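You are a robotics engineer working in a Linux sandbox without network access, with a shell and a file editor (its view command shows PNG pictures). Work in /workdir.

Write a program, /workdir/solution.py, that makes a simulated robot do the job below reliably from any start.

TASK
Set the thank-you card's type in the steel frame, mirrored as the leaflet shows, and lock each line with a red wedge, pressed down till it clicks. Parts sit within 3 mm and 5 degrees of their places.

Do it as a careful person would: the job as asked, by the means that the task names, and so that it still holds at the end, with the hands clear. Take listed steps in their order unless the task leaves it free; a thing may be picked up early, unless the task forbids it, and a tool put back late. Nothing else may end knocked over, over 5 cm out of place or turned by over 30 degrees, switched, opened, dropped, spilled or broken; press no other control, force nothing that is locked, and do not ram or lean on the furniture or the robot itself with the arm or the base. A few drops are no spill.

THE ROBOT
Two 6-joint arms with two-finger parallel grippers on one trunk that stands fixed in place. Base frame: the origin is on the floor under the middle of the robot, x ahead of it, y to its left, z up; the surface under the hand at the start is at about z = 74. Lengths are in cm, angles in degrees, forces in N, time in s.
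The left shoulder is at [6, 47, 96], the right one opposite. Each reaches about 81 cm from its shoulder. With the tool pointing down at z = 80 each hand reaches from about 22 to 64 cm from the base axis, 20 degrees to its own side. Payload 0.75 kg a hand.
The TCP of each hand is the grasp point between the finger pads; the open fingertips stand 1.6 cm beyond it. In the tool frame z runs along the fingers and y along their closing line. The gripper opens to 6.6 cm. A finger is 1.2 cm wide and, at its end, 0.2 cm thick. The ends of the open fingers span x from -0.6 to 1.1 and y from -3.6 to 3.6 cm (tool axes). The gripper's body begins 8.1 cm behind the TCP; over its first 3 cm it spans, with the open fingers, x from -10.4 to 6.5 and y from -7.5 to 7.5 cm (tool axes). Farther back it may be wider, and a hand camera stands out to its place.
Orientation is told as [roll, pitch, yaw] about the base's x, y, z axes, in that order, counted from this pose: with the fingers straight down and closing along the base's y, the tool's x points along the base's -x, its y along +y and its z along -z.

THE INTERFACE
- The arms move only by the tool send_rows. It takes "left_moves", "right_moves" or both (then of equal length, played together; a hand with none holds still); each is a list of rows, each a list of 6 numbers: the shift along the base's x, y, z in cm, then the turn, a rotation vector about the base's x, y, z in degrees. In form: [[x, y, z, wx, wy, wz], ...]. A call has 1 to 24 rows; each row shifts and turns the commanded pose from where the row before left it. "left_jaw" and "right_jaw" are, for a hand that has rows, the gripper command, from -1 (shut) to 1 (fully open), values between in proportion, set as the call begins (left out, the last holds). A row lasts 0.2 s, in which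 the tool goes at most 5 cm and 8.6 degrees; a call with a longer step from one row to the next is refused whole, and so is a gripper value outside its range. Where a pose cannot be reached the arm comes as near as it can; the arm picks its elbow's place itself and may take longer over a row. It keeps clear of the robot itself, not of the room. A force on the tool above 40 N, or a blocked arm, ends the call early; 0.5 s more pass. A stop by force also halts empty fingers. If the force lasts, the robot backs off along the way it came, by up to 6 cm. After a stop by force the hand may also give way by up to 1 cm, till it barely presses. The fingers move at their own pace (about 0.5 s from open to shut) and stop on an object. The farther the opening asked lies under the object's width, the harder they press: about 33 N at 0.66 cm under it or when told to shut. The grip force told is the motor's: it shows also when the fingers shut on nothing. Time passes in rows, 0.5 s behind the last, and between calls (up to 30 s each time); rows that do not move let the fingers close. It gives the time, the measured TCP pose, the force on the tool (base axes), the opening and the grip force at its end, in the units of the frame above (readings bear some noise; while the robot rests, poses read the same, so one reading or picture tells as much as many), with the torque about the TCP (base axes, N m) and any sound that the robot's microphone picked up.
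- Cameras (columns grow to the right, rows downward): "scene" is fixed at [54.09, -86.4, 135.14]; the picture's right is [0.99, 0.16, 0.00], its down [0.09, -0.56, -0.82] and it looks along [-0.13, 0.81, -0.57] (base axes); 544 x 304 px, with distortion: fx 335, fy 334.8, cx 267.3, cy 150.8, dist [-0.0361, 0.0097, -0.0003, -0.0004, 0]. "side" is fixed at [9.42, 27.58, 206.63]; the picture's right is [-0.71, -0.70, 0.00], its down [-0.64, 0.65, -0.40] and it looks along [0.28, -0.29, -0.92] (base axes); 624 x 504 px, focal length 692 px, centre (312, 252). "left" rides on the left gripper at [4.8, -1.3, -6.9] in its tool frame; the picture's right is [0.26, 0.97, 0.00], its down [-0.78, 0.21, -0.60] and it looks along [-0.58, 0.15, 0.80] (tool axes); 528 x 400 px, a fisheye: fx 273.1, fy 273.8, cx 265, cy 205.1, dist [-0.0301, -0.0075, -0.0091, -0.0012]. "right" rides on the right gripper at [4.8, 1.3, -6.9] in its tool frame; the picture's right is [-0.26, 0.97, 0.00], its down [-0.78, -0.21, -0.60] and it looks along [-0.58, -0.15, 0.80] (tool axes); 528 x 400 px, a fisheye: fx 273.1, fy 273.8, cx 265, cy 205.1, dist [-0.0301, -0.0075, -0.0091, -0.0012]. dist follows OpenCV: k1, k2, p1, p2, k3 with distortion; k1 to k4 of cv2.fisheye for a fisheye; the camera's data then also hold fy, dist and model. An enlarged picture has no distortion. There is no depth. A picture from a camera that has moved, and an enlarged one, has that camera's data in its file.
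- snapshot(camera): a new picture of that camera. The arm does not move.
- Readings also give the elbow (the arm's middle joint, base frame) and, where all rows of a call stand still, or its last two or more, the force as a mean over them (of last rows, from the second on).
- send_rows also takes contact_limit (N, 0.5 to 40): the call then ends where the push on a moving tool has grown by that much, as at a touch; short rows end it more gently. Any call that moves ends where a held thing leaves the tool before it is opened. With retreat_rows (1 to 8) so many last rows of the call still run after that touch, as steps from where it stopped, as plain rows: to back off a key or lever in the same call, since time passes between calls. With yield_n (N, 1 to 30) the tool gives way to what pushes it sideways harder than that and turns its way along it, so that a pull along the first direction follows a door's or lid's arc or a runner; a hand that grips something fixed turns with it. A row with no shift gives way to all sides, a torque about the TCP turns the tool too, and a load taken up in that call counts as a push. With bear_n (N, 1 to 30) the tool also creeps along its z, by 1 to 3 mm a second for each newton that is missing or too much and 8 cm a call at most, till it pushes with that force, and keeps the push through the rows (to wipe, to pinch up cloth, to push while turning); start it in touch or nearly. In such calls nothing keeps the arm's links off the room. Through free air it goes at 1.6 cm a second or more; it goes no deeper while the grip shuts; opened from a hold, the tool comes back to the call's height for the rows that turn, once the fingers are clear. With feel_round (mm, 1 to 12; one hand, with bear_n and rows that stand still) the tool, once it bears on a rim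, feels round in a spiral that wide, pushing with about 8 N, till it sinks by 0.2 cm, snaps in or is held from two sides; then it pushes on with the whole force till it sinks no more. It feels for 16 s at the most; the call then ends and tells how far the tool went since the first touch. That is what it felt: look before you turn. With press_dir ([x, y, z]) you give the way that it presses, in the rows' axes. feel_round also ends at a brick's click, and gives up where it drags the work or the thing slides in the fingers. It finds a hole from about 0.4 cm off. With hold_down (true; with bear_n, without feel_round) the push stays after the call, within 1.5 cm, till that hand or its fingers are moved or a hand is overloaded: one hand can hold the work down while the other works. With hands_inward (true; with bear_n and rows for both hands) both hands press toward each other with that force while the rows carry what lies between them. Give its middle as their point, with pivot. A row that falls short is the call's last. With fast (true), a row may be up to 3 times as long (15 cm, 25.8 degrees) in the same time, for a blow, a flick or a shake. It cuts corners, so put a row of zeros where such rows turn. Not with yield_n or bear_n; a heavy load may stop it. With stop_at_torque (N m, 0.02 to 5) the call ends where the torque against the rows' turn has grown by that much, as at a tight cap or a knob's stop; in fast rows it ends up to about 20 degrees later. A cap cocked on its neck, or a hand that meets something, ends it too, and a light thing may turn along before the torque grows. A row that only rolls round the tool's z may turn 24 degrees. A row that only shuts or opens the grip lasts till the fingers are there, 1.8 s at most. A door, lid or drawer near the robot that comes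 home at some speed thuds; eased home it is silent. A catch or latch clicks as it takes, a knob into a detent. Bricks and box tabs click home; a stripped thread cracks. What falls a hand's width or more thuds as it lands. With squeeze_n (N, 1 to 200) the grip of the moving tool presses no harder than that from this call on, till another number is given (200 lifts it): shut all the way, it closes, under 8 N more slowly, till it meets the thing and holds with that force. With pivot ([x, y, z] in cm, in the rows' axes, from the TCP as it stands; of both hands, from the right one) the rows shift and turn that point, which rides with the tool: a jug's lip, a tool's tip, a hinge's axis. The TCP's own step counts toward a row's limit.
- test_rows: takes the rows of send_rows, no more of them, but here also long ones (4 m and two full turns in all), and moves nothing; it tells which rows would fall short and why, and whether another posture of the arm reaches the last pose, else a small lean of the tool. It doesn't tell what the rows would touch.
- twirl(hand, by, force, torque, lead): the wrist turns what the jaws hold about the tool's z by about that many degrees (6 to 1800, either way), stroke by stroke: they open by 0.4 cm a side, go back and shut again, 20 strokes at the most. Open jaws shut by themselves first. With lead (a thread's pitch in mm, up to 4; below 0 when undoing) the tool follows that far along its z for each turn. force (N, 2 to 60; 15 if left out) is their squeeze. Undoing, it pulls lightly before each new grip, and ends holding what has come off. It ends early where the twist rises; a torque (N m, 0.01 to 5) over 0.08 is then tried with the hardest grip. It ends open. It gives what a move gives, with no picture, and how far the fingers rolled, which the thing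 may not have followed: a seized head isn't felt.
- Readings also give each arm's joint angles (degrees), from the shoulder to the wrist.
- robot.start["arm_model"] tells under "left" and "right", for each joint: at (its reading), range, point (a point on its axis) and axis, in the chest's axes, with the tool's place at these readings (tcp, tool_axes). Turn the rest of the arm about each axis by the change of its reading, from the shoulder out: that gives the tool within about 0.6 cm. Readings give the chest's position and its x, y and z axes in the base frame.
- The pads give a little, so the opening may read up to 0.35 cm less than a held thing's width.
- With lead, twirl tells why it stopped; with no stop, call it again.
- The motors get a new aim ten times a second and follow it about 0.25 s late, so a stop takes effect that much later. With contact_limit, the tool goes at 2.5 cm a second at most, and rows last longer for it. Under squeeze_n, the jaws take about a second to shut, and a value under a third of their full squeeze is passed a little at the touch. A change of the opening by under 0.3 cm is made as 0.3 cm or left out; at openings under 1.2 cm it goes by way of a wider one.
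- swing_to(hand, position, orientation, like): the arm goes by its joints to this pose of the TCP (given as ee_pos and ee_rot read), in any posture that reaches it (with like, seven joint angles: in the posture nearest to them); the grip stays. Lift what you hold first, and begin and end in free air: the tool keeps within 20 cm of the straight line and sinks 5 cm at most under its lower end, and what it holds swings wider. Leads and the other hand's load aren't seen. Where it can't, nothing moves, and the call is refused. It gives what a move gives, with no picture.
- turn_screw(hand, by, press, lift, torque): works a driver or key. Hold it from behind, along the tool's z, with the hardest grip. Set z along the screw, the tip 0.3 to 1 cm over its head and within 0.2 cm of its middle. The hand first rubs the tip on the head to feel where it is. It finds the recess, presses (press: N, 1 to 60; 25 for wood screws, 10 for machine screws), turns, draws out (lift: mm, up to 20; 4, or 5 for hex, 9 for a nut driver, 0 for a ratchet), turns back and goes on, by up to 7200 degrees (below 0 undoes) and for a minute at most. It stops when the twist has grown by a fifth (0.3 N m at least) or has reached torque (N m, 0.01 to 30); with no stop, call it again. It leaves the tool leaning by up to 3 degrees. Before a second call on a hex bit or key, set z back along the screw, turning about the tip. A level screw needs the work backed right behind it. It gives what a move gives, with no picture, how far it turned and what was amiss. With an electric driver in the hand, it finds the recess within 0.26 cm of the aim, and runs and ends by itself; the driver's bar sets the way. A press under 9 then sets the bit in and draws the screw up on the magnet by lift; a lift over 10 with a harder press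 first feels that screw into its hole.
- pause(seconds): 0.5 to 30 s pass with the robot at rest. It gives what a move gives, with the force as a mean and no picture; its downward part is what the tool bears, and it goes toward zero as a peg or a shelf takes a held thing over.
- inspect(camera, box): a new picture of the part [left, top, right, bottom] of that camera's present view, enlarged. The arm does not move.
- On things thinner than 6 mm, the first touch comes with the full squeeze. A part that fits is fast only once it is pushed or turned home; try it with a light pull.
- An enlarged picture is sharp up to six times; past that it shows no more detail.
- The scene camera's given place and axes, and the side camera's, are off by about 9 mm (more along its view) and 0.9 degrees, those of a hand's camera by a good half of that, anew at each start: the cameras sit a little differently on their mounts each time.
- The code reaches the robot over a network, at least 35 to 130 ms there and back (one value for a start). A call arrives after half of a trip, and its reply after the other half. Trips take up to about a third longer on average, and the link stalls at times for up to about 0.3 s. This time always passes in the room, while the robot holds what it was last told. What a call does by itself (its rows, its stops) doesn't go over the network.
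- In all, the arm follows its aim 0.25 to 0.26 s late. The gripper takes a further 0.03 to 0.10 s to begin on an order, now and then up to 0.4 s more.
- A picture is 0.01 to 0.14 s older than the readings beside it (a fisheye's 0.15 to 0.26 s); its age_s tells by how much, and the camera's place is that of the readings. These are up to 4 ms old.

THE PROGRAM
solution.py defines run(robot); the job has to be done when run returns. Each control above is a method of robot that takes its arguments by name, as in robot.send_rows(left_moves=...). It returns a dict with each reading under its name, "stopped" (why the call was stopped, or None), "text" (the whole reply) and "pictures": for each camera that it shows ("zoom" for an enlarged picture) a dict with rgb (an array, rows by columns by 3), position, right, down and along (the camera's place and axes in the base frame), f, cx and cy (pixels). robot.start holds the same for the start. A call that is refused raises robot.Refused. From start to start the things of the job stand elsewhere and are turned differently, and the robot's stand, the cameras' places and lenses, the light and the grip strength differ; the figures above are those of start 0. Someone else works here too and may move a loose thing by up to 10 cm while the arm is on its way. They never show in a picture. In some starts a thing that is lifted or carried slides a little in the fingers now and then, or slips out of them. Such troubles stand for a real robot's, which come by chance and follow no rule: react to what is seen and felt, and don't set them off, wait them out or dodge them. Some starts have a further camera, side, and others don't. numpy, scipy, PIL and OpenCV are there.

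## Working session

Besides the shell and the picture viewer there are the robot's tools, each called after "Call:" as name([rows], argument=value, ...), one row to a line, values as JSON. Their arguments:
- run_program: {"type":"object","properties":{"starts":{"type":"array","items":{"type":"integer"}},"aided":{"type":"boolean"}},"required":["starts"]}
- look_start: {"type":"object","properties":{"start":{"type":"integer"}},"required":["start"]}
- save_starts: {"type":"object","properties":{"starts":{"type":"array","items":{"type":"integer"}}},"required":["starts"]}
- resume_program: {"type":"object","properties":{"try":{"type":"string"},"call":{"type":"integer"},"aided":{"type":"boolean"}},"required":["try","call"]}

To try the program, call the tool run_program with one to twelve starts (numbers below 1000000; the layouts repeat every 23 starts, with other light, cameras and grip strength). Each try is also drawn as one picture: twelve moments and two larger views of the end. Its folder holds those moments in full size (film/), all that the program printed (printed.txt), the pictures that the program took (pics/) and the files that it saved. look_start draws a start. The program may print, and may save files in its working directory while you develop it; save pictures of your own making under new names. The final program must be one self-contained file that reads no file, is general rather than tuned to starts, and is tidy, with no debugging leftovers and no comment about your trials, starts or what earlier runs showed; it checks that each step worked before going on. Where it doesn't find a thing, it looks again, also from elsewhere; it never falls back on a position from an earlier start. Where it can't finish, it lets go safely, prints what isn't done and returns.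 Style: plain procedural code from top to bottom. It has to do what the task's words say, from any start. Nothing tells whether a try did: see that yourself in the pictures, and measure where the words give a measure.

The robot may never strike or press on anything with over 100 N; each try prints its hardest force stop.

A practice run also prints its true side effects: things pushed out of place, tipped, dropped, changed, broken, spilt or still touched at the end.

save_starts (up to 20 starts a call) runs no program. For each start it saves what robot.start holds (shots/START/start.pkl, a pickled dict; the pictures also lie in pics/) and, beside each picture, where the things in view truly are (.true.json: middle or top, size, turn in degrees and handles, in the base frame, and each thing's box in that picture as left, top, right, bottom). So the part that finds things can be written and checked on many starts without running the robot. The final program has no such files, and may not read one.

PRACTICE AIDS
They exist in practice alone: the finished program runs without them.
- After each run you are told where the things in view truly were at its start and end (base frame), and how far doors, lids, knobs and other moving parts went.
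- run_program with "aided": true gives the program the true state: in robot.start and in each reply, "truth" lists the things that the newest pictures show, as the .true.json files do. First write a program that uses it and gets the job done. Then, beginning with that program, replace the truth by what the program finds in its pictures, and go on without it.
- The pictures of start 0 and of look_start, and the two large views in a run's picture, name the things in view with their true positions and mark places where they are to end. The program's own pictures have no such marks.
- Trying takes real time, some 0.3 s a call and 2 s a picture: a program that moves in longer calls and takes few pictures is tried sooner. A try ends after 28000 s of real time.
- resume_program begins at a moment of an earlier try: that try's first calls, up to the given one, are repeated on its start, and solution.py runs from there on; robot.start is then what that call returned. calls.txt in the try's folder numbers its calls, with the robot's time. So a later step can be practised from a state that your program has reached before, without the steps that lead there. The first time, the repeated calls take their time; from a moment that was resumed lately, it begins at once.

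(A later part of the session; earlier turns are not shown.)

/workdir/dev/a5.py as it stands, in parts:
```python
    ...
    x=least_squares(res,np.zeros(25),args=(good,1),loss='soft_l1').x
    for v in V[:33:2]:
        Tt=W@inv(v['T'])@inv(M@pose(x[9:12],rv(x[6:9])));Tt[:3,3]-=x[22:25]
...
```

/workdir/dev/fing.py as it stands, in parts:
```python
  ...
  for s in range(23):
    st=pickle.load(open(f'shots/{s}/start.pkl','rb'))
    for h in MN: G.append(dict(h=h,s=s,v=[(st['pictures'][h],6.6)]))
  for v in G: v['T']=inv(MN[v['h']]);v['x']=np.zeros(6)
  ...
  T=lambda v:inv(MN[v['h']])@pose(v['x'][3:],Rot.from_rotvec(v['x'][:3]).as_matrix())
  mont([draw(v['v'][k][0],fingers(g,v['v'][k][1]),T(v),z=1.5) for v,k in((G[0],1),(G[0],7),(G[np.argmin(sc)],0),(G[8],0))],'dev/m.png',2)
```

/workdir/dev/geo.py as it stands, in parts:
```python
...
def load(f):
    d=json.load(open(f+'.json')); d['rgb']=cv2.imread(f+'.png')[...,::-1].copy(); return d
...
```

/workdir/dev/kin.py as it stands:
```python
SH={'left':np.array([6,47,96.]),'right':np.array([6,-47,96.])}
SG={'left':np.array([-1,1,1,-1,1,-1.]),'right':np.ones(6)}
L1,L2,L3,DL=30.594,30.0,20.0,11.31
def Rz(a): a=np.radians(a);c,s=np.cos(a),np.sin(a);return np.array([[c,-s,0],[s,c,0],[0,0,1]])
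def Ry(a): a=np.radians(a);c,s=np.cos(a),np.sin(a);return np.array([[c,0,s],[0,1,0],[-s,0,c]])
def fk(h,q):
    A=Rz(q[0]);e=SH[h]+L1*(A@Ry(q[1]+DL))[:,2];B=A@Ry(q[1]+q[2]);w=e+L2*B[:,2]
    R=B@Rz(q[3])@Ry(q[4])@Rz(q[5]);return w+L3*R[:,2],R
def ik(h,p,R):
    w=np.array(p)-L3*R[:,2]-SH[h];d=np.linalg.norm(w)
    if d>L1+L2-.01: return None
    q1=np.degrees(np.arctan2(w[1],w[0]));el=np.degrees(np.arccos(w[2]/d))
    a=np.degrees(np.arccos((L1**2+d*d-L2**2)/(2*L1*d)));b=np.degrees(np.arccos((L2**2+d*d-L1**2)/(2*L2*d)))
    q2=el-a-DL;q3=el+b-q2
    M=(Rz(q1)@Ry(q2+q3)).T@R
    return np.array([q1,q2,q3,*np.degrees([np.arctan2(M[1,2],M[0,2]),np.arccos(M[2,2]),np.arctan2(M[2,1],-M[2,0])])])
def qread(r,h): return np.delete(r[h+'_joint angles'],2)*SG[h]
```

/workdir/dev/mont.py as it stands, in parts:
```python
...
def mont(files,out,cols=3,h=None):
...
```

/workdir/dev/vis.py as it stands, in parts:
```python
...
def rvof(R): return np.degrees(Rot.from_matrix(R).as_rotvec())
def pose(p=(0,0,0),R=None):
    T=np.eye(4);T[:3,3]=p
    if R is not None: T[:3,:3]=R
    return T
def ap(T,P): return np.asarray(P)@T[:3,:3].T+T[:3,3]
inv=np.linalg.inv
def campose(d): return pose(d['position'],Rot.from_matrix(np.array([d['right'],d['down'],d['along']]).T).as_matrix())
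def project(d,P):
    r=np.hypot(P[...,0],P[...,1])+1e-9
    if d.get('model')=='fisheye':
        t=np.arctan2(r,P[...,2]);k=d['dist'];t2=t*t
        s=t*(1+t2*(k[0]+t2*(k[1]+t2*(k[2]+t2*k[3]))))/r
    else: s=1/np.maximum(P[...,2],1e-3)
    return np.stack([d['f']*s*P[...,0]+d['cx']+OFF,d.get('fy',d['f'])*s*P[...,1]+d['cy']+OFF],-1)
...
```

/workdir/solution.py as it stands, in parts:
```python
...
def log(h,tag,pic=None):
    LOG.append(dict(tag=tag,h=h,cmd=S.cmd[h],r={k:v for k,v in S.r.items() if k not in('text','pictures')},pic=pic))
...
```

```bash
cd /workdir; cat > /tmp/t.py <<'EOF'
import sys,pickle; sys.path.insert(0,'dev')
from fing import *
exec(open('dev/kin.py').read())
np.set_printoptions(precision=2,suppress=True,linewidth=200)
R0=np.diag([-1.,1,-1])
for run in ('008_start0','008_start5','009_start0'):
  L=pickle.load(open(f'runs/{run}/log.pkl','rb'));print(run);qp=0;last=None
  for l in L:
    h=l['h'];r=l['r'];d=l['pic']
    if l['tag']=='finger':continue
    T=pose(r[h+'_ee_pos'],Rot.from_euler('xyz',r[h+'_ee_rot'],degrees=True).as_matrix()@R0)
    M=inv(T)@campose(d);q=ik(h,T[:3,3],T[:3,:3]);qc=ik(h,*l['cmd'])
    if run[:3]=='009':
        if l['tag']=='settle':print(M[:3,3],rvof(M[:3,:3]@MN[h][:3,:3].T))
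        continue
    if r['time']==last or q is None or qc is None:continue
    last=r['time'];print(h[0],M[:3,3],np.round(q),q-qread(r,h),'lead',qc-q,np.sign(qc-qp).astype(int));qp=qc
EOF
python3 /tmp/t.py
```

```text
008_start0
r [ 4.79  1.21 -6.89] [25. 54. 49.  1. 77. -0.] [-0.01 -0.15  0.17 -0.08 -0.12  0.03] lead [ 0.01  0.97 -1.71 -0.72  0.83  0.07] [1 1 1 0 1 1]
r [ 4.82  1.3  -6.88] [  26.   48.   60.    0.   74. -118.] [ 0.02 -0.1   0.04  0.06  0.08  0.07] lead [ 0.41 -0.98  2.12 -0.46 -2.85  0.26] [ 1 -1  1  0 -1 -1]
r [ 4.76  1.21 -6.89] [ 7. 41. 73.  1. 66. -1.] [-0.03 -0.16  0.09 -0.01 -0.01  0.06] lead [ 0.17  0.42 -0.02 -0.99 -0.01  1.14] [-1 -1  1  0 -1  1]
r [ 4.84  1.27 -6.88] [   9.   37.   81.    1.   64. -118.] [ 0.01 -0.18  0.12  0.06  0.01  0.1 ] lead [ 0.27 -0.67  1.88 -0.66 -2.66  0.34] [ 1 -1  1  0 -1 -1]
r [ 4.79  1.2  -6.91] [21. 59. 39.  1. 72. -1.] [-0.03 -0.21  0.37 -0.09 -0.25  0.1 ] lead [ 0.57  2.25 -4.41 -0.91  2.44  1.2 ] [ 1  1 -1  1  1  1]
r [ 4.83  1.3  -6.91] [  23.   70.   20.    1.   93. -118.] [-0.04 -0.23  0.3  -0.02 -0.12  0.04] lead [ 0.45 -5.86  9.24 -0.68 -6.13 -0.07] [ 1  1 -1 -1  1 -1]
r [ 4.79  1.21 -6.89] [ 23.  14. 121.   1.  45.  -2.] [-0.   -0.17  0.14 -0.   -0.05 -0.02] lead [ 0.8   1.03 -0.61 -1.3   0.25  2.02] [ 1 -1  1  0 -1  1]
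r [ 4.85  1.3  -6.92] [  27.   11.  125.    1.   46. -118.] [-0.02 -0.11  0.1   0.01  0.08  0.12] lead [ 0.54 -0.05  1.75 -0.91 -3.28  1.  ] [ 1 -1  1  0 -1 -1]
r [ 4.78  1.21 -6.92] [  6.  22. 107.   1.  51.  -2.] [-0.02 -0.1   0.08 -0.05 -0.06  0.11] lead [ 0.15  0.69 -0.2  -1.05 -0.01  1.59] [-1  1 -1  0  1  1]
r [ 4.83  1.29 -6.93] [   8.   19.  112.    1.   50. -118.] [-0.03 -0.12  0.17  0.06 -0.08 -0.04] lead [ 0.61 -0.32  1.6  -0.76 -2.95  1.09] [ 1 -1  1  0 -1 -1]
r [ 4.81  1.23 -6.89] [41. 34. 86.  1. 60. -2.] [-0.04 -0.13  0.11  0.05  0.04  0.03] lead [ 0.58  0.73 -0.49 -1.05  0.13  1.77] [ 1  1 -1  0  1  1]
r [ 4.8   1.31 -6.92] [  43.   30.   92.    1.   59. -119.] [-0.04 -0.12  0.09  0.06  0.02 -0.  ] lead [ 0.79 -0.7   1.81 -0.66 -3.01  1.01] [ 1 -1  1  0 -1 -1]
r [ 4.76  1.2  -6.9 ] [14. 46. 64.  1. 69. -2.] [-0.01 -0.21  0.21  0.07 -0.08 -0.01] lead [ 0.24  0.72 -1.17 -0.87  0.92  1.61] [-1  1 -1  0  1  1]
r [ 4.83  1.28 -6.94] [  16.   41.   73.    1.   68. -119.] [ 0.03 -0.18  0.14  0.1   0.01  0.04] lead [ 0.44 -0.7   1.69 -0.7  -3.16  0.6 ] [ 1 -1  1  0 -1 -1]
l [ 4.67 -1.3  -6.9 ] [-40.  47.  61.  -1.  72.   0.] [-0.02 -0.1   0.13  0.04 -0.03 -0.02] lead [-0.5   1.01 -0.94  1.26  0.13 -0.18] [-1  1 -1  0  1  1]
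l [ 4.8  -1.17 -6.91] [-42.  42.  70.  -0.  70. 118.] [-0.04 -0.08  0.1  -0.08  0.04 -0.02] lead [-0.28 -0.39  2.26  0.28 -3.94  0.11] [-1 -1  1  0 -1  1]
l [ 4.69 -1.31 -6.92] [-32.  32.  88.  -2.  60.   2.] [-0.02 -0.14  0.12 -0.02 -0.04 -0.  ] lead [-0.33  1.53 -0.54  1.62 -0.83 -1.8 ] [ 1 -1  1  0 -1 -1]
l [ 4.78 -1.15 -6.92] [-34.  29.  94.   0.  59. 117.] [ 0.05 -0.12  0.04  0.04  0.04 -0.01] lead [-0.33  0.17  1.98 -0.14 -4.12  0.38] [-1 -1  1  0 -1  1]
l [ 4.66 -1.3  -6.91] [-33.  61.  35.  -1.  80.   1.] [-0.04 -0.12  0.25  0.02 -0.11 -0.1 ] lead [-0.49  1.24 -2.14  1.38  0.38 -1.  ] [ 1  1 -1  1  1 -1]
l [ 4.8  -1.19 -6.9 ] [-36.  60.  37.  -0.  86. 118.] [-0.    0.05 -0.19 -0.08  0.21 -0.06] lead [-0.14 -3.04  5.98  0.08 -5.8   0.55] [-1 -1  1 -1 -1  1]
l [ 4.69 -1.27 -6.89] [-58.  64.  29.  -2.  78.   1.] [-0.02 -0.23  0.24 -0.05 -0.09 -0.01] lead [-0.55 -0.3   0.31  1.55 -1.13 -1.09] [-1  1 -1 -1 -1 -1]
l [ 4.86 -1.18 -6.89] [-60.  62.  36.   0.  82. 118.] [-0.04 -0.06  0.01  0.01  0.15 -0.07] lead [-0.23 -3.74  5.26 -0.05 -5.61  0.44] [-1 -1  1  1 -1  1]
l [ 4.71 -1.27 -6.9 ] [-41.  58.  40.  -2.  67.   1.] [-0.03 -0.13  0.19  0.07 -0.05 -0.08] lead [-0.15  0.28  0.48  1.73 -1.08 -1.02] [ 1  1 -1 -1 -1 -1]
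l [ 4.8  -1.19 -6.9 ] [-43.  65.  30.  -0.  84. 118.] [ 0.01 -0.1   0.03 -0.02  0.08  0.02] lead [-0.18 -4.25  6.11  0.17 -5.96  0.27] [-1  1 -1  1  1  1]
l [ 4.73 -1.32 -6.85] [-35.  62.  44.  -5.  25.   5.] [-0.   -0.21  0.29  0.03 -0.1  -0.01] lead [-0.73  1.7  -3.53  4.57  0.54 -4.79] [ 1  1  1 -1 -1 -1]
l [ 4.77 -1.19 -6.86] [-37.  62.  45.   2.  31. 117.] [ 0.   -0.19  0.3   0.06 -0.16 -0.14] lead [-0.25 -0.06  1.16  0.19 -3.82 -0.14] [-1 -1  1  1  1  1]
l [ 4.68 -1.3  -6.9 ] [-27.  58.  40.  -1.  82.   1.] [-0.04 -0.18  0.14  0.09 -0.05 -0.1 ] lead [-0.15  1.49 -1.77  1.01  0.07 -0.7 ] [ 1 -1 -1 -1  1 -1]
l [ 4.79 -1.19 -6.89] [-28.  51.  54.   0.  78. 118.] [ 0.01 -0.06 -0.06  0.01  0.09 -0.07] lead [-0.18 -0.97  2.65 -0.01 -4.05  0.29] [-1 -1  1  0 -1  1]
008_start5
r [ 4.83  1.33 -6.92] [26. 59. 39.  1. 77. -0.] [-0.03 -0.08  0.17 -0.07 -0.09  0.07] lead [ 0.4   0.5  -0.83 -0.93  0.33  0.23] [ 1  1  1 -1  1 -1]
r [ 4.72  1.25 -6.87] [  28.   57.   43.    0.   82. -118.] [-0.   -0.1   0.    0.03  0.08  0.01] lead [ 0.31 -2.25  3.91 -0.43 -4.04 -0.08] [ 1 -1  1  1  1 -1]
r [ 4.85  1.33 -6.87] [ 7. 56. 45.  1. 79. -1.] [ 0.02 -0.12  0.07  0.01  0.06  0.05] lead [ 0.21  0.36 -0.4  -0.91 -0.17  0.85] [-1  1 -1  0  1  1]
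r [ 4.7   1.29 -6.91] [   9.   49.   58.    0.   75. -118.] [-0.07 -0.15  0.07  0.09  0.06 -0.  ] lead [ 0.31 -1.05  2.41 -0.09 -3.33 -0.08] [ 1 -1  1  0 -1 -1]
r [ 4.84  1.32 -6.9 ] [26. 59. 45.  2. 42. -2.] [-0.04 -0.25  0.34 -0.04 -0.17  0.09] lead [ 0.49  0.74 -2.05 -1.96  0.99  1.91] [ 1  1 -1  1 -1  1]
r [ 4.72  1.28 -6.93] [  28.   62.   37.   -1.   58. -118.] [-0.03 -0.17  0.21  0.05  0.01  0.03] lead [ 0.37 -0.81  2.11 -0.33 -3.54 -0.09] [ 1  1 -1 -1  1 -1]
r [ 4.78  1.36 -6.88] [ 34.  23. 105.   1.  52.  -2.] [ 0.03 -0.2   0.13 -0.02 -0.11  0.05] lead [ 0.59  1.31 -0.86 -0.78 -0.07  1.65] [ 1 -1  1  1 -1  1]
r [ 4.75  1.23 -6.88] [  36.   20.  110.    0.   51. -118.] [-0.   -0.17  0.15  0.07  0.02 -0.05] lead [ 0.41  0.11  1.34 -0.37 -2.84  0.34] [ 1 -1  1  0 -1 -1]
r [ 4.85  1.31 -6.89] [ 10.  21. 108.   1.  50.  -2.] [-0.01 -0.09  0.04  0.01 -0.03  0.04] lead [ 0.31  1.28 -0.88 -1.31  0.07  1.66] [-1  1 -1  0  1  1]
r [ 4.72  1.29 -6.9 ] [  13.   18.  113.    0.   50. -118.] [-0.05 -0.16  0.13 -0.02 -0.01  0.03] lead [ 0.52  0.12  1.26 -0.48 -3.05  0.75] [ 1 -1  1  0 -1 -1]
r [ 4.78  1.33 -6.9 ] [32. 41. 72.  1. 66. -1.] [ 0.04 -0.15  0.14 -0.04 -0.09  0.08] lead [ 0.15  1.01 -1.42 -0.66  0.8   0.72] [ 1  1 -1  0  1  1]
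r [ 4.74  1.25 -6.89] [  34.   37.   80.    0.   65. -118.] [ 0.02 -0.03  0.06 -0.04  0.12  0.04] lead [ 0.08 -0.46  1.38 -0.16 -2.57 -0.13] [ 1 -1  1  0 -1 -1]
r [ 4.78  1.35 -6.89] [19. 49. 58.  1. 73. -1.] [-0.07 -0.19  0.26  0.04 -0.06 -0.02] lead [ 0.29  1.09 -1.83 -0.84  0.82  1.12] [-1  1 -1  0  1  1]
r [ 4.67  1.25 -6.88] [  21.   44.   68.    0.   70. -119.] [-0.06 -0.07  0.14  0.03  0.06  0.01] lead [ 0.46 -0.33  0.94 -0.33 -2.14  0.47] [ 1 -1  1  0 -1 -1]
l [ 4.91 -1.28 -6.91] [-33.  40.  76.  -1.  65.   0.] [ 0.   -0.09  0.08  0.   -0.08 -0.07] lead [-0.14  0.29  0.13  1.   -0.42 -0.33] [-1 -1  1  0 -1  1]
l [ 4.71 -1.4  -6.92] [-35.  35.  83.  -0.  64. 118.] [-0.05 -0.01 -0.   -0.05  0.11 -0.07] lead [-0.36 -0.84  2.59  0.35 -3.95 -0.01] [-1 -1  1  0 -1  1]
l [ 4.9  -1.28 -6.88] [-25.  36.  82.  -1.  62.   1.] [ 0.06 -0.14  0.13  0.05 -0.08 -0.05] lead [-0.32  0.71 -0.34  1.25  0.01 -0.95] [ 1  1 -1  0  1 -1]
l [ 4.75 -1.38 -6.89] [-27.  33.  88.  -0.  62. 117.] [-0.02 -0.1   0.03 -0.07  0.13  0.03] lead [ 0.02 -0.91  2.86  0.07 -4.01  0.42] [-1 -1  1  0 -1  1]
l [ 4.88 -1.26 -6.92] [-27.  61.  34.  -1.  85.   1.] [ 0.01 -0.26  0.39  0.   -0.22  0.01] lead [-0.61 -0.83  1.68  1.2  -1.27 -0.81] [-1  1 -1  0  1 -1]
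l [ 4.72 -1.38 -6.95] [-30.  54.  49.  -0.  79. 118.] [-0.02 -0.01 -0.    0.04  0.02 -0.04] lead [-0.16 -3.09  5.58  0.26 -4.99  0.26] [-1 -1  1  0 -1  1]
l [ 4.88 -1.29 -6.87] [-43.  46.  65.  -1.  70.   1.] [ 0.04 -0.17  0.07  0.03  0.02 -0.03] lead [-0.7  -0.3   1.03  1.27 -0.95 -0.97] [-1 -1  1  0 -1 -1]
l [ 4.73 -1.34 -6.89] [-45.  40.  74.  -0.  68. 118.] [-0.04 -0.17  0.13  0.01  0.02 -0.09] lead [-0.39 -0.8   2.66  0.09 -3.83  0.02] [-1 -1  1  0 -1  1]
l [ 4.89 -1.27 -6.93] [-36.  62.  34.  -1.  64.   1.] [ 0.01 -0.28  0.33  0.05 -0.13 -0.1 ] lead [-0.18 -0.5   1.16  1.45 -0.98 -1.2 ] [ 1  1 -1  1 -1 -1]
l [ 4.73 -1.37 -6.93] [-38.  61.  36.   0.  70. 118.] [ 0.06 -0.08 -0.03 -0.09  0.19 -0.02] lead [-0.35 -4.11  7.95  0.28 -6.41  0.04] [-1 -1  1  1  1  1]
l [ 4.89 -1.26 -7.  ] [-32.  61.  44.  -3.  31.   3.] [ 0.03 -0.22  0.34 -0.09 -0.19  0.01] lead [-0.64 -0.82  1.    2.69 -0.81 -2.91] [ 1  1  1 -1 -1 -1]
l [ 4.74 -1.36 -6.97] [-34.  64.  36.   1.  47. 118.] [ 0.02 -0.15  0.08 -0.08  0.07  0.01] lead [-0.43 -2.51  5.51  0.74 -5.38 -0.69] [-1  1 -1  1  1  1]
l [ 4.87 -1.24 -6.92] [-22.  53.  51.  -1.  76.   1.] [ 0.01 -0.15  0.25  0.07 -0.08 -0.07] lead [-0.2  -0.18  0.71  0.93 -0.44 -1.13] [ 1 -1  1 -1  1 -1]
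l [ 4.75 -1.36 -6.89] [-24.  47.  62.  -0.  73. 118.] [-0.02 -0.05  0.04 -0.03  0.02  0.04] lead [-0.23 -1.49  3.7   0.13 -4.31  0.11] [-1 -1  1  0 -1  1]
009_start0
[ 4.79  1.19 -6.92] [-0.03  0.03 -0.07]
[ 4.79  1.19 -6.92] [-0.03  0.01 -0.11]
[ 4.78  1.2  -6.92] [-0.03  0.01 -0.11]
[ 4.78  1.2  -6.92] [-0.04  0.   -0.12]
[ 4.78  1.2  -6.92] [-0.04  0.   -0.12]
[ 4.78  1.2  -6.92] [-0.04  0.   -0.12]
[ 4.8   1.15 -6.87] [-0.01  0.05 -0.02]
[ 4.8   1.15 -6.85] [-0.01  0.06 -0.02]
[ 4.8   1.15 -6.85] [-0.01  0.06 -0.02]
[ 4.8   1.15 -6.84] [-0.01  0.06 -0.02]
[ 4.8   1.15 -6.84] [-0.01  0.07 -0.02]
[ 4.8   1.15 -6.84] [-0.01  0.07 -0.02]
[ 4.72  1.21 -6.9 ] [ 0.02  0.04 -0.  ]
[ 4.72  1.21 -6.91] [0.01 0.03 0.  ]
[ 4.72  1.21 -6.91] [-0.    0.03  0.01]
[ 4.71  1.21 -6.92] [-0.01  0.02  0.01]
[ 4.71  1.21 -6.93] [-0.02  0.02  0.02]
[ 4.7   1.22 -6.94] [-0.03  0.01  0.02]
```

```bash
cd /workdir; cat > /tmp/t.py <<'EOF'
import sys,pickle,json,glob; sys.path.insert(0,'dev')
from fing import *
np.set_printoptions(precision=2,suppress=True,linewidth=200)
ims=[]
for s in range(23):
    st=pickle.load(open(f'shots/{s}/start.pkl','rb'));o=[]
    for h in MN:
        a=st['pictures'][h]['rgb'].astype(float);t=np.median(a[20:130,120:400].reshape(-1,3),0)
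        b=a[60:270,150:380].reshape(-1,3);w=b[(b[:,0]>b[:,1]*1.12)&(b[:,1]>b[:,2]*1.2)&(b[:,1]>.55*b[:,0])&(b[:,0]>70)];r=b[(b[:,0]>b[:,1]*2)&(b[:,0]>80)]
        o+=[t,np.median(w,0),np.median(r,0) if len(r) else 0,'|']
    print(s,*o)
    d=st['pictures'].get('side') or st['pictures']['scene']
    d=st['pictures']['scene'];C=campose(d)
    X,Y=np.meshgrid(np.arange(100,5,-.25),np.arange(65,-75,-.25),indexing='ij');P=ap(inv(C),np.stack([X,Y,X*0+74],-1));uv=project(d,P).astype(np.float32)
    im=cv2.remap(d['rgb'],uv[...,0],uv[...,1],cv2.INTER_LINEAR)[...,::-1].copy()
    for x in range(10,100,10): cv2.line(im,(0,(100-x)*4),(560,(100-x)*4),(255,255,255) if x!=70 else (0,255,255),1)
    for y in range(-60,61,20): cv2.line(im,((65-y)*4,0),((65-y)*4,380),(255,255,255) if y else (0,255,255),1)
    cv2.putText(im,str(s),(5,30),0,1,(0,255,255),2);ims.append(im)
mont([ims[i] for i in (0,1,2,4,8,11,12,13,14,15,17,22)],'dev/m.png',3)
EOF
python3 /tmp/t.py
```

```text
0 [134. 148. 111.] [161. 124.  70.] [174.   47.5  16. ] | [120. 137. 109.] [121.  92.  47.] [180.  65.  43.] |
1 [136. 151. 130.] [167. 135.  89.] 0 | [154. 165. 144.] [156. 120.  71.] [213.  89.  70.] |
2 [130. 144. 114.] [156. 123.  72.] [160.  48.  22.] | [104. 116.  90.] [133. 104.  60.] [152.  59.  37.] |
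3 [155. 169. 145.] [174. 141.  93.] [164.  50.  26.] | [145. 156. 130.] [160. 126.  79.] [203.  84.  62.] |
4 [158. 170. 143.] [180. 147.  99.] [186.  69.  44.] | [164. 178. 157.] [171. 137.  90.] [216. 105.  88.] |
5 [135. 143. 110.] [160. 122.  73.] [147.  32.   5.] | [143. 156. 125.] [154. 119.  70.] [204.  80.  56.] |
6 [131. 143. 112.] [151. 116.  68.] [144.  28.   2.] | [154. 171. 137.] [161. 123.  70.] [228.  87.  60.] |
7 [122. 145. 114.] [149. 120.  65.] [141.  38.  15.] | [132. 149. 117.] [147. 115.  60.] [208.  77.  53.] |
8 [145. 162. 126.] [180. 140.  83.] [180.  41.  10.] | [145. 156. 125.] [167. 126.  71.] [188.  63.  37.] |
9 [148. 163. 140.] [175. 146. 103.] [180.5  61.   38.5] | [145. 157. 134.] [135. 104.  61.] [197.   86.   65.5] |
10 [152. 170. 137.] [185. 147.  85.] 0 | [141. 146. 115.] [147. 113.  64.] [190.   69.   43.5] |
11 [119. 127. 106.] [131. 103.  64.] [135.  42.  20.] | [151. 169. 139.] [179. 145.  92.] [222.  94.  70.] |
12 [126. 151. 117.] [150. 120.  61.] [164.  38.   7.] | [125. 135. 101.] [131.  98.  50.] [189.  56.  28.] |
13 [139. 160. 136.] [163. 132.  85.] [180.  56.  34.] | [132. 142. 111.] [139. 104.  60.] [189.  64.  42.] |
14 [125. 142. 112.] [151. 115.  62.] [165.  39.  13.] | [133. 144. 113.] [147. 109.  55.] [188.5  60.   34. ] |
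15 [129. 147. 116.] [161. 132.  86.] [171.  60.  35.] | [148. 163. 132.] [177. 138.  89.] [199.5  79.   53. ] |
16 [164. 184. 153.] [187. 155. 101.] [204.  75.  48.] | [163. 174. 145.] [172. 135.  83.] [233. 106.  84.] |
17 [152. 167. 141.] [161. 129.  80.] [118.   27.5   6.5] | [157. 164. 137.] [144. 107.  55.] [218.  90.  67.] |
18 [128. 144. 117.] [152. 120.  70.] [120.  22.   2.] | [113. 120.  91.] [132.  99.  53.] [166.  57.  34.] |
19 [118. 133. 105.] [146. 114.  66.] [147.  41.  15.] | [133. 146. 113.] [157. 120.  63.] [189.  67.  42.] |
20 [138. 155. 122.] [153. 120.  66.] [171.  53.  22.] | [134. 149. 116.] [150. 113.  57.] [207.  71.  47.] |
21 [143. 165. 131.] [174. 142.  85.] [191.  56.  27.] | [119. 134. 107.] [140. 107.  62.] [184.  66.  44.] |
22 [110. 127.  94.] [141. 110.  57.] [159.   40.   11.5] | [136. 149. 111.] [143. 109.  55.] [176.  48.  21.] |
```

View /workdir/dev/m.png

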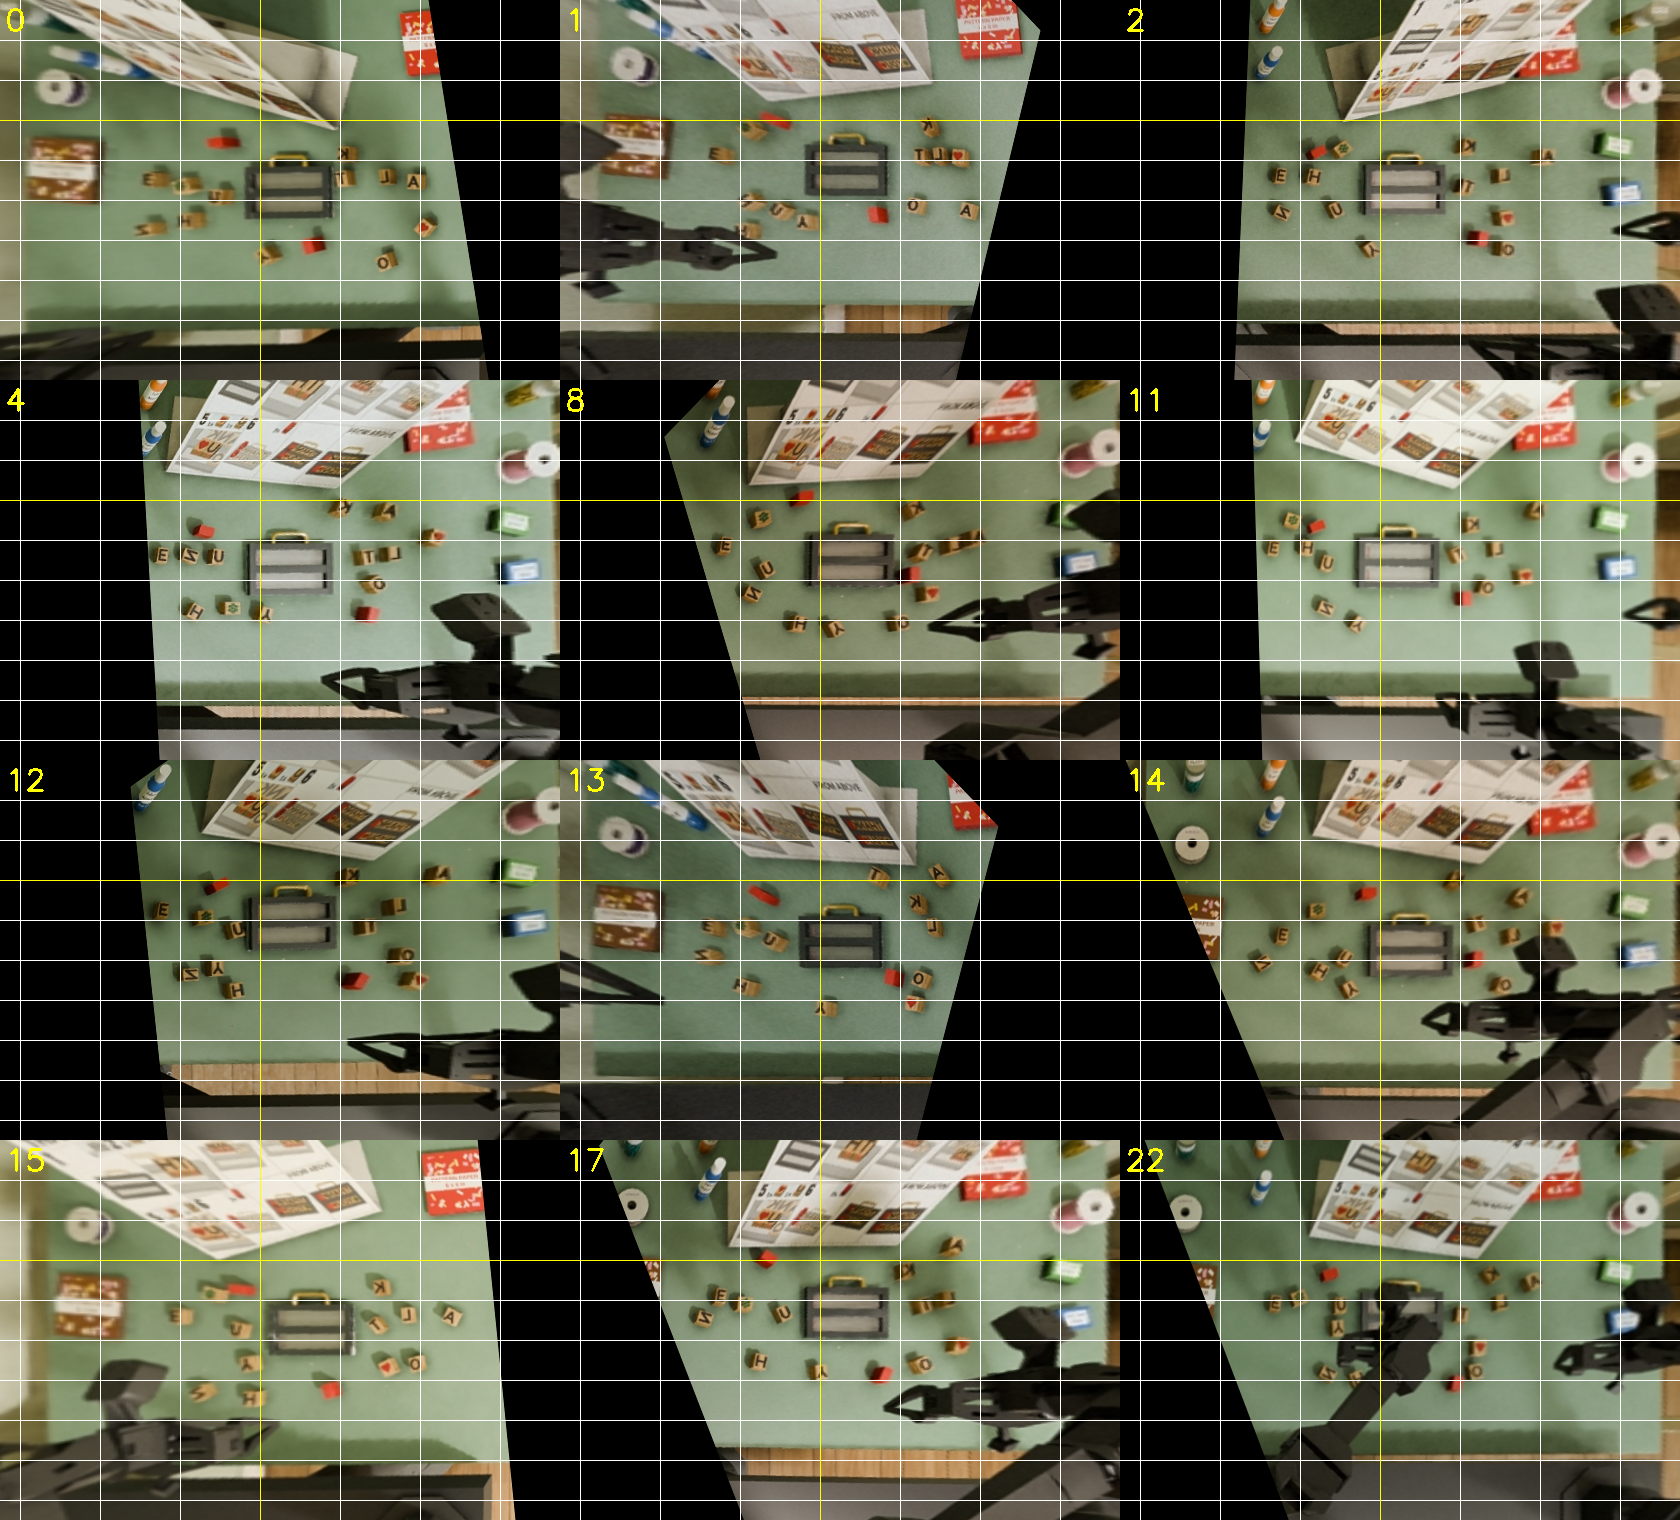

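```bash
cd /workdir; sed -i 's/for v in V\[:33:2\]:/for v in V[:0]:/' dev/a5.py; time python3 dev/a5.py; cat runs/008_start0/calls.txt | head -5; ls runs/008_start0; cat shots/0/pics/000_right.true.json | head -c 1200
```

```text
007_start0 34
0 [ 1.73  0.23 -0.03 -5.4  -1.02  4.54] [ 0.32 -0.05  0.03 -0.03  0.02 -0.57] [-0. -0. -0.  0.] [ 0.  0.  0. -0.  0.  0.] [-0.45  0.35  0.27] 
   rms [0.42 0.3  0.23 0.09 0.18 0.15] max [1.71 0.89 0.67 0.39 0.75 0.4 ]
1 [ 1.72  0.21  0.07 -5.42 -1.06  4.53] [ 0.3  -0.05  0.03 -0.04  0.03 -0.58] [-0.05  0.91 -0.19  0.32] [ 0. -0.  0. -0. -0.  0.] [-0.46  0.37  0.26] 
   rms [0.43 0.3  0.22 0.09 0.18 0.15] max [1.7  0.95 0.65 0.36 0.75 0.39]
2 [ 1.78  0.35 -0.   -5.44 -1.15  4.58] [ 0.31 -0.06  0.03 -0.05  0.04 -0.62] [-0.24  1.04 -0.37  0.26] [-0.05  0.01 -0.   -0.05 -0.01  0.  ] [-0.45  0.31  0.31] 
   rms [0.43 0.3  0.24 0.09 0.17 0.15] max [1.79 0.99 0.66 0.34 0.68 0.38]
007_start9 35
0 [-0.84 -0.18  0.04  3.13  0.32 -2.7 ] [-0.18 -0.07 -0.16  0.27  0.34  1.46] [ 0. -0. -0. -0.] [ 0.  0.  0. -0. -0.  0.] [ 0.19 -0.32  0.29] 
   rms [0.72 0.38 0.25 0.12 0.21 0.12] max [2.   1.23 0.58 0.38 0.53 0.34]
1 [-0.84 -0.28  0.17  3.13  0.3  -2.7 ] [-0.2  -0.08 -0.17  0.26  0.35  1.45] [ 0.09  0.59 -0.1   0.27] [ 0.  0.  0. -0.  0. -0.] [ 0.22 -0.29  0.24] 
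   rms [0.72 0.39 0.25 0.12 0.21 0.12] max [2.   1.27 0.57 0.35 0.54 0.3 ]
2 [-0.81 -0.16  0.14  3.14  0.2  -2.69] [-0.19 -0.09 -0.18  0.26  0.37  1.42] [-0.14  0.72 -0.17  0.25] [-0.04  0.02 -0.01 -0.02 -0.01  0.05] [ 0.22 -0.33  0.29] 
   rms [0.72 0.39 0.26 0.12 0.21 0.12] max [1.99 1.28 0.55 0.35 0.57 0.29]
2 [20.   12.52  1.61  3.65  2.01  0.86  1.6 ] [0.73 0.86 0.94] 0.198 [0.13 0.76]
2 [20.   12.51  1.62  3.64  2.02  0.88  1.6 ] [0.73 0.85 0.94] 0.189 [0.16 0.63]
2 [20.   12.51  1.62  3.63  2.02  0.88  1.6 ] [0.74 0.86 0.94] 0.189 [0.14 0.6 ]
1 2.0 s send_rows
2 3.9 s send_rows
3 6.1 s send_rows
4 7.4 s send_rows
5 7.4 s snapshot
calls.txt
film
film.png
log.pkl
pics
printed.txt
solution.py
{"time_s": 0.0, "things": [{"name": "letter t block", "centre": [56.2, -23.8, 75.2], "size": [2.6, 3.6, 2.3], "yaw": -81.0, "tilt": 0, "foot_top_z": [74.0, 76.3], "box": [296, 173, 319, 201]}, {"name": "letter h block", "centre": [46.5, 13.0, 75.2], "size": [3.0, 3.6, 2.3], "yaw": 88.0, "tilt": 0, "foot_top_z": [74.0, 76.3], "box": [482, 83, 512, 121]}, {"name": "letter a block", "centre": [55.3, -41.0, 75.2], "size": [3.1, 3.6, 2.3], "yaw": -93.0, "tilt": 0, "foot_top_z": [74.0, 76.3], "box": [196, 190, 220, 216]}, {"name": "letter n block", "centre": [44.5, 22.9, 75.2], "size": [2.9, 3.6, 2.3], "yaw": 6.0, "tilt": 0, "foot_top_z": [74.0, 76.3], "box": [511, 72, 539, 113]}, {"name": "letter k block", "centre": [62.1, -24.4, 75.2], "size": [2.8, 3.6, 2.3], "yaw": -93.0, "tilt": 0, "foot_top_z": [74.0, 76.3], "box": [302, 201, 320, 225]}, {"name": "flower block", "centre": [54.9, 14.1, 75.2], "size": [3.0, 3.6, 2.3], "yaw": -161.0, "tilt": 0, "foot_top_z": [74.0, 76.3], "box": [487, 127, 509, 159]}, {"name": "letter y block", "centre": [37.9, -5.0, 75.2], "size": [2.8, 3.6, 2.3],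 "yaw": 125.0, "tilt": 0, "foot_top_z": [74.0, 76.3], "box": [389, 34, 430, 75]}, {"name": "letter o bloc
real	0m22.412s
user	0m22.097s
sys	0m0.448s
```

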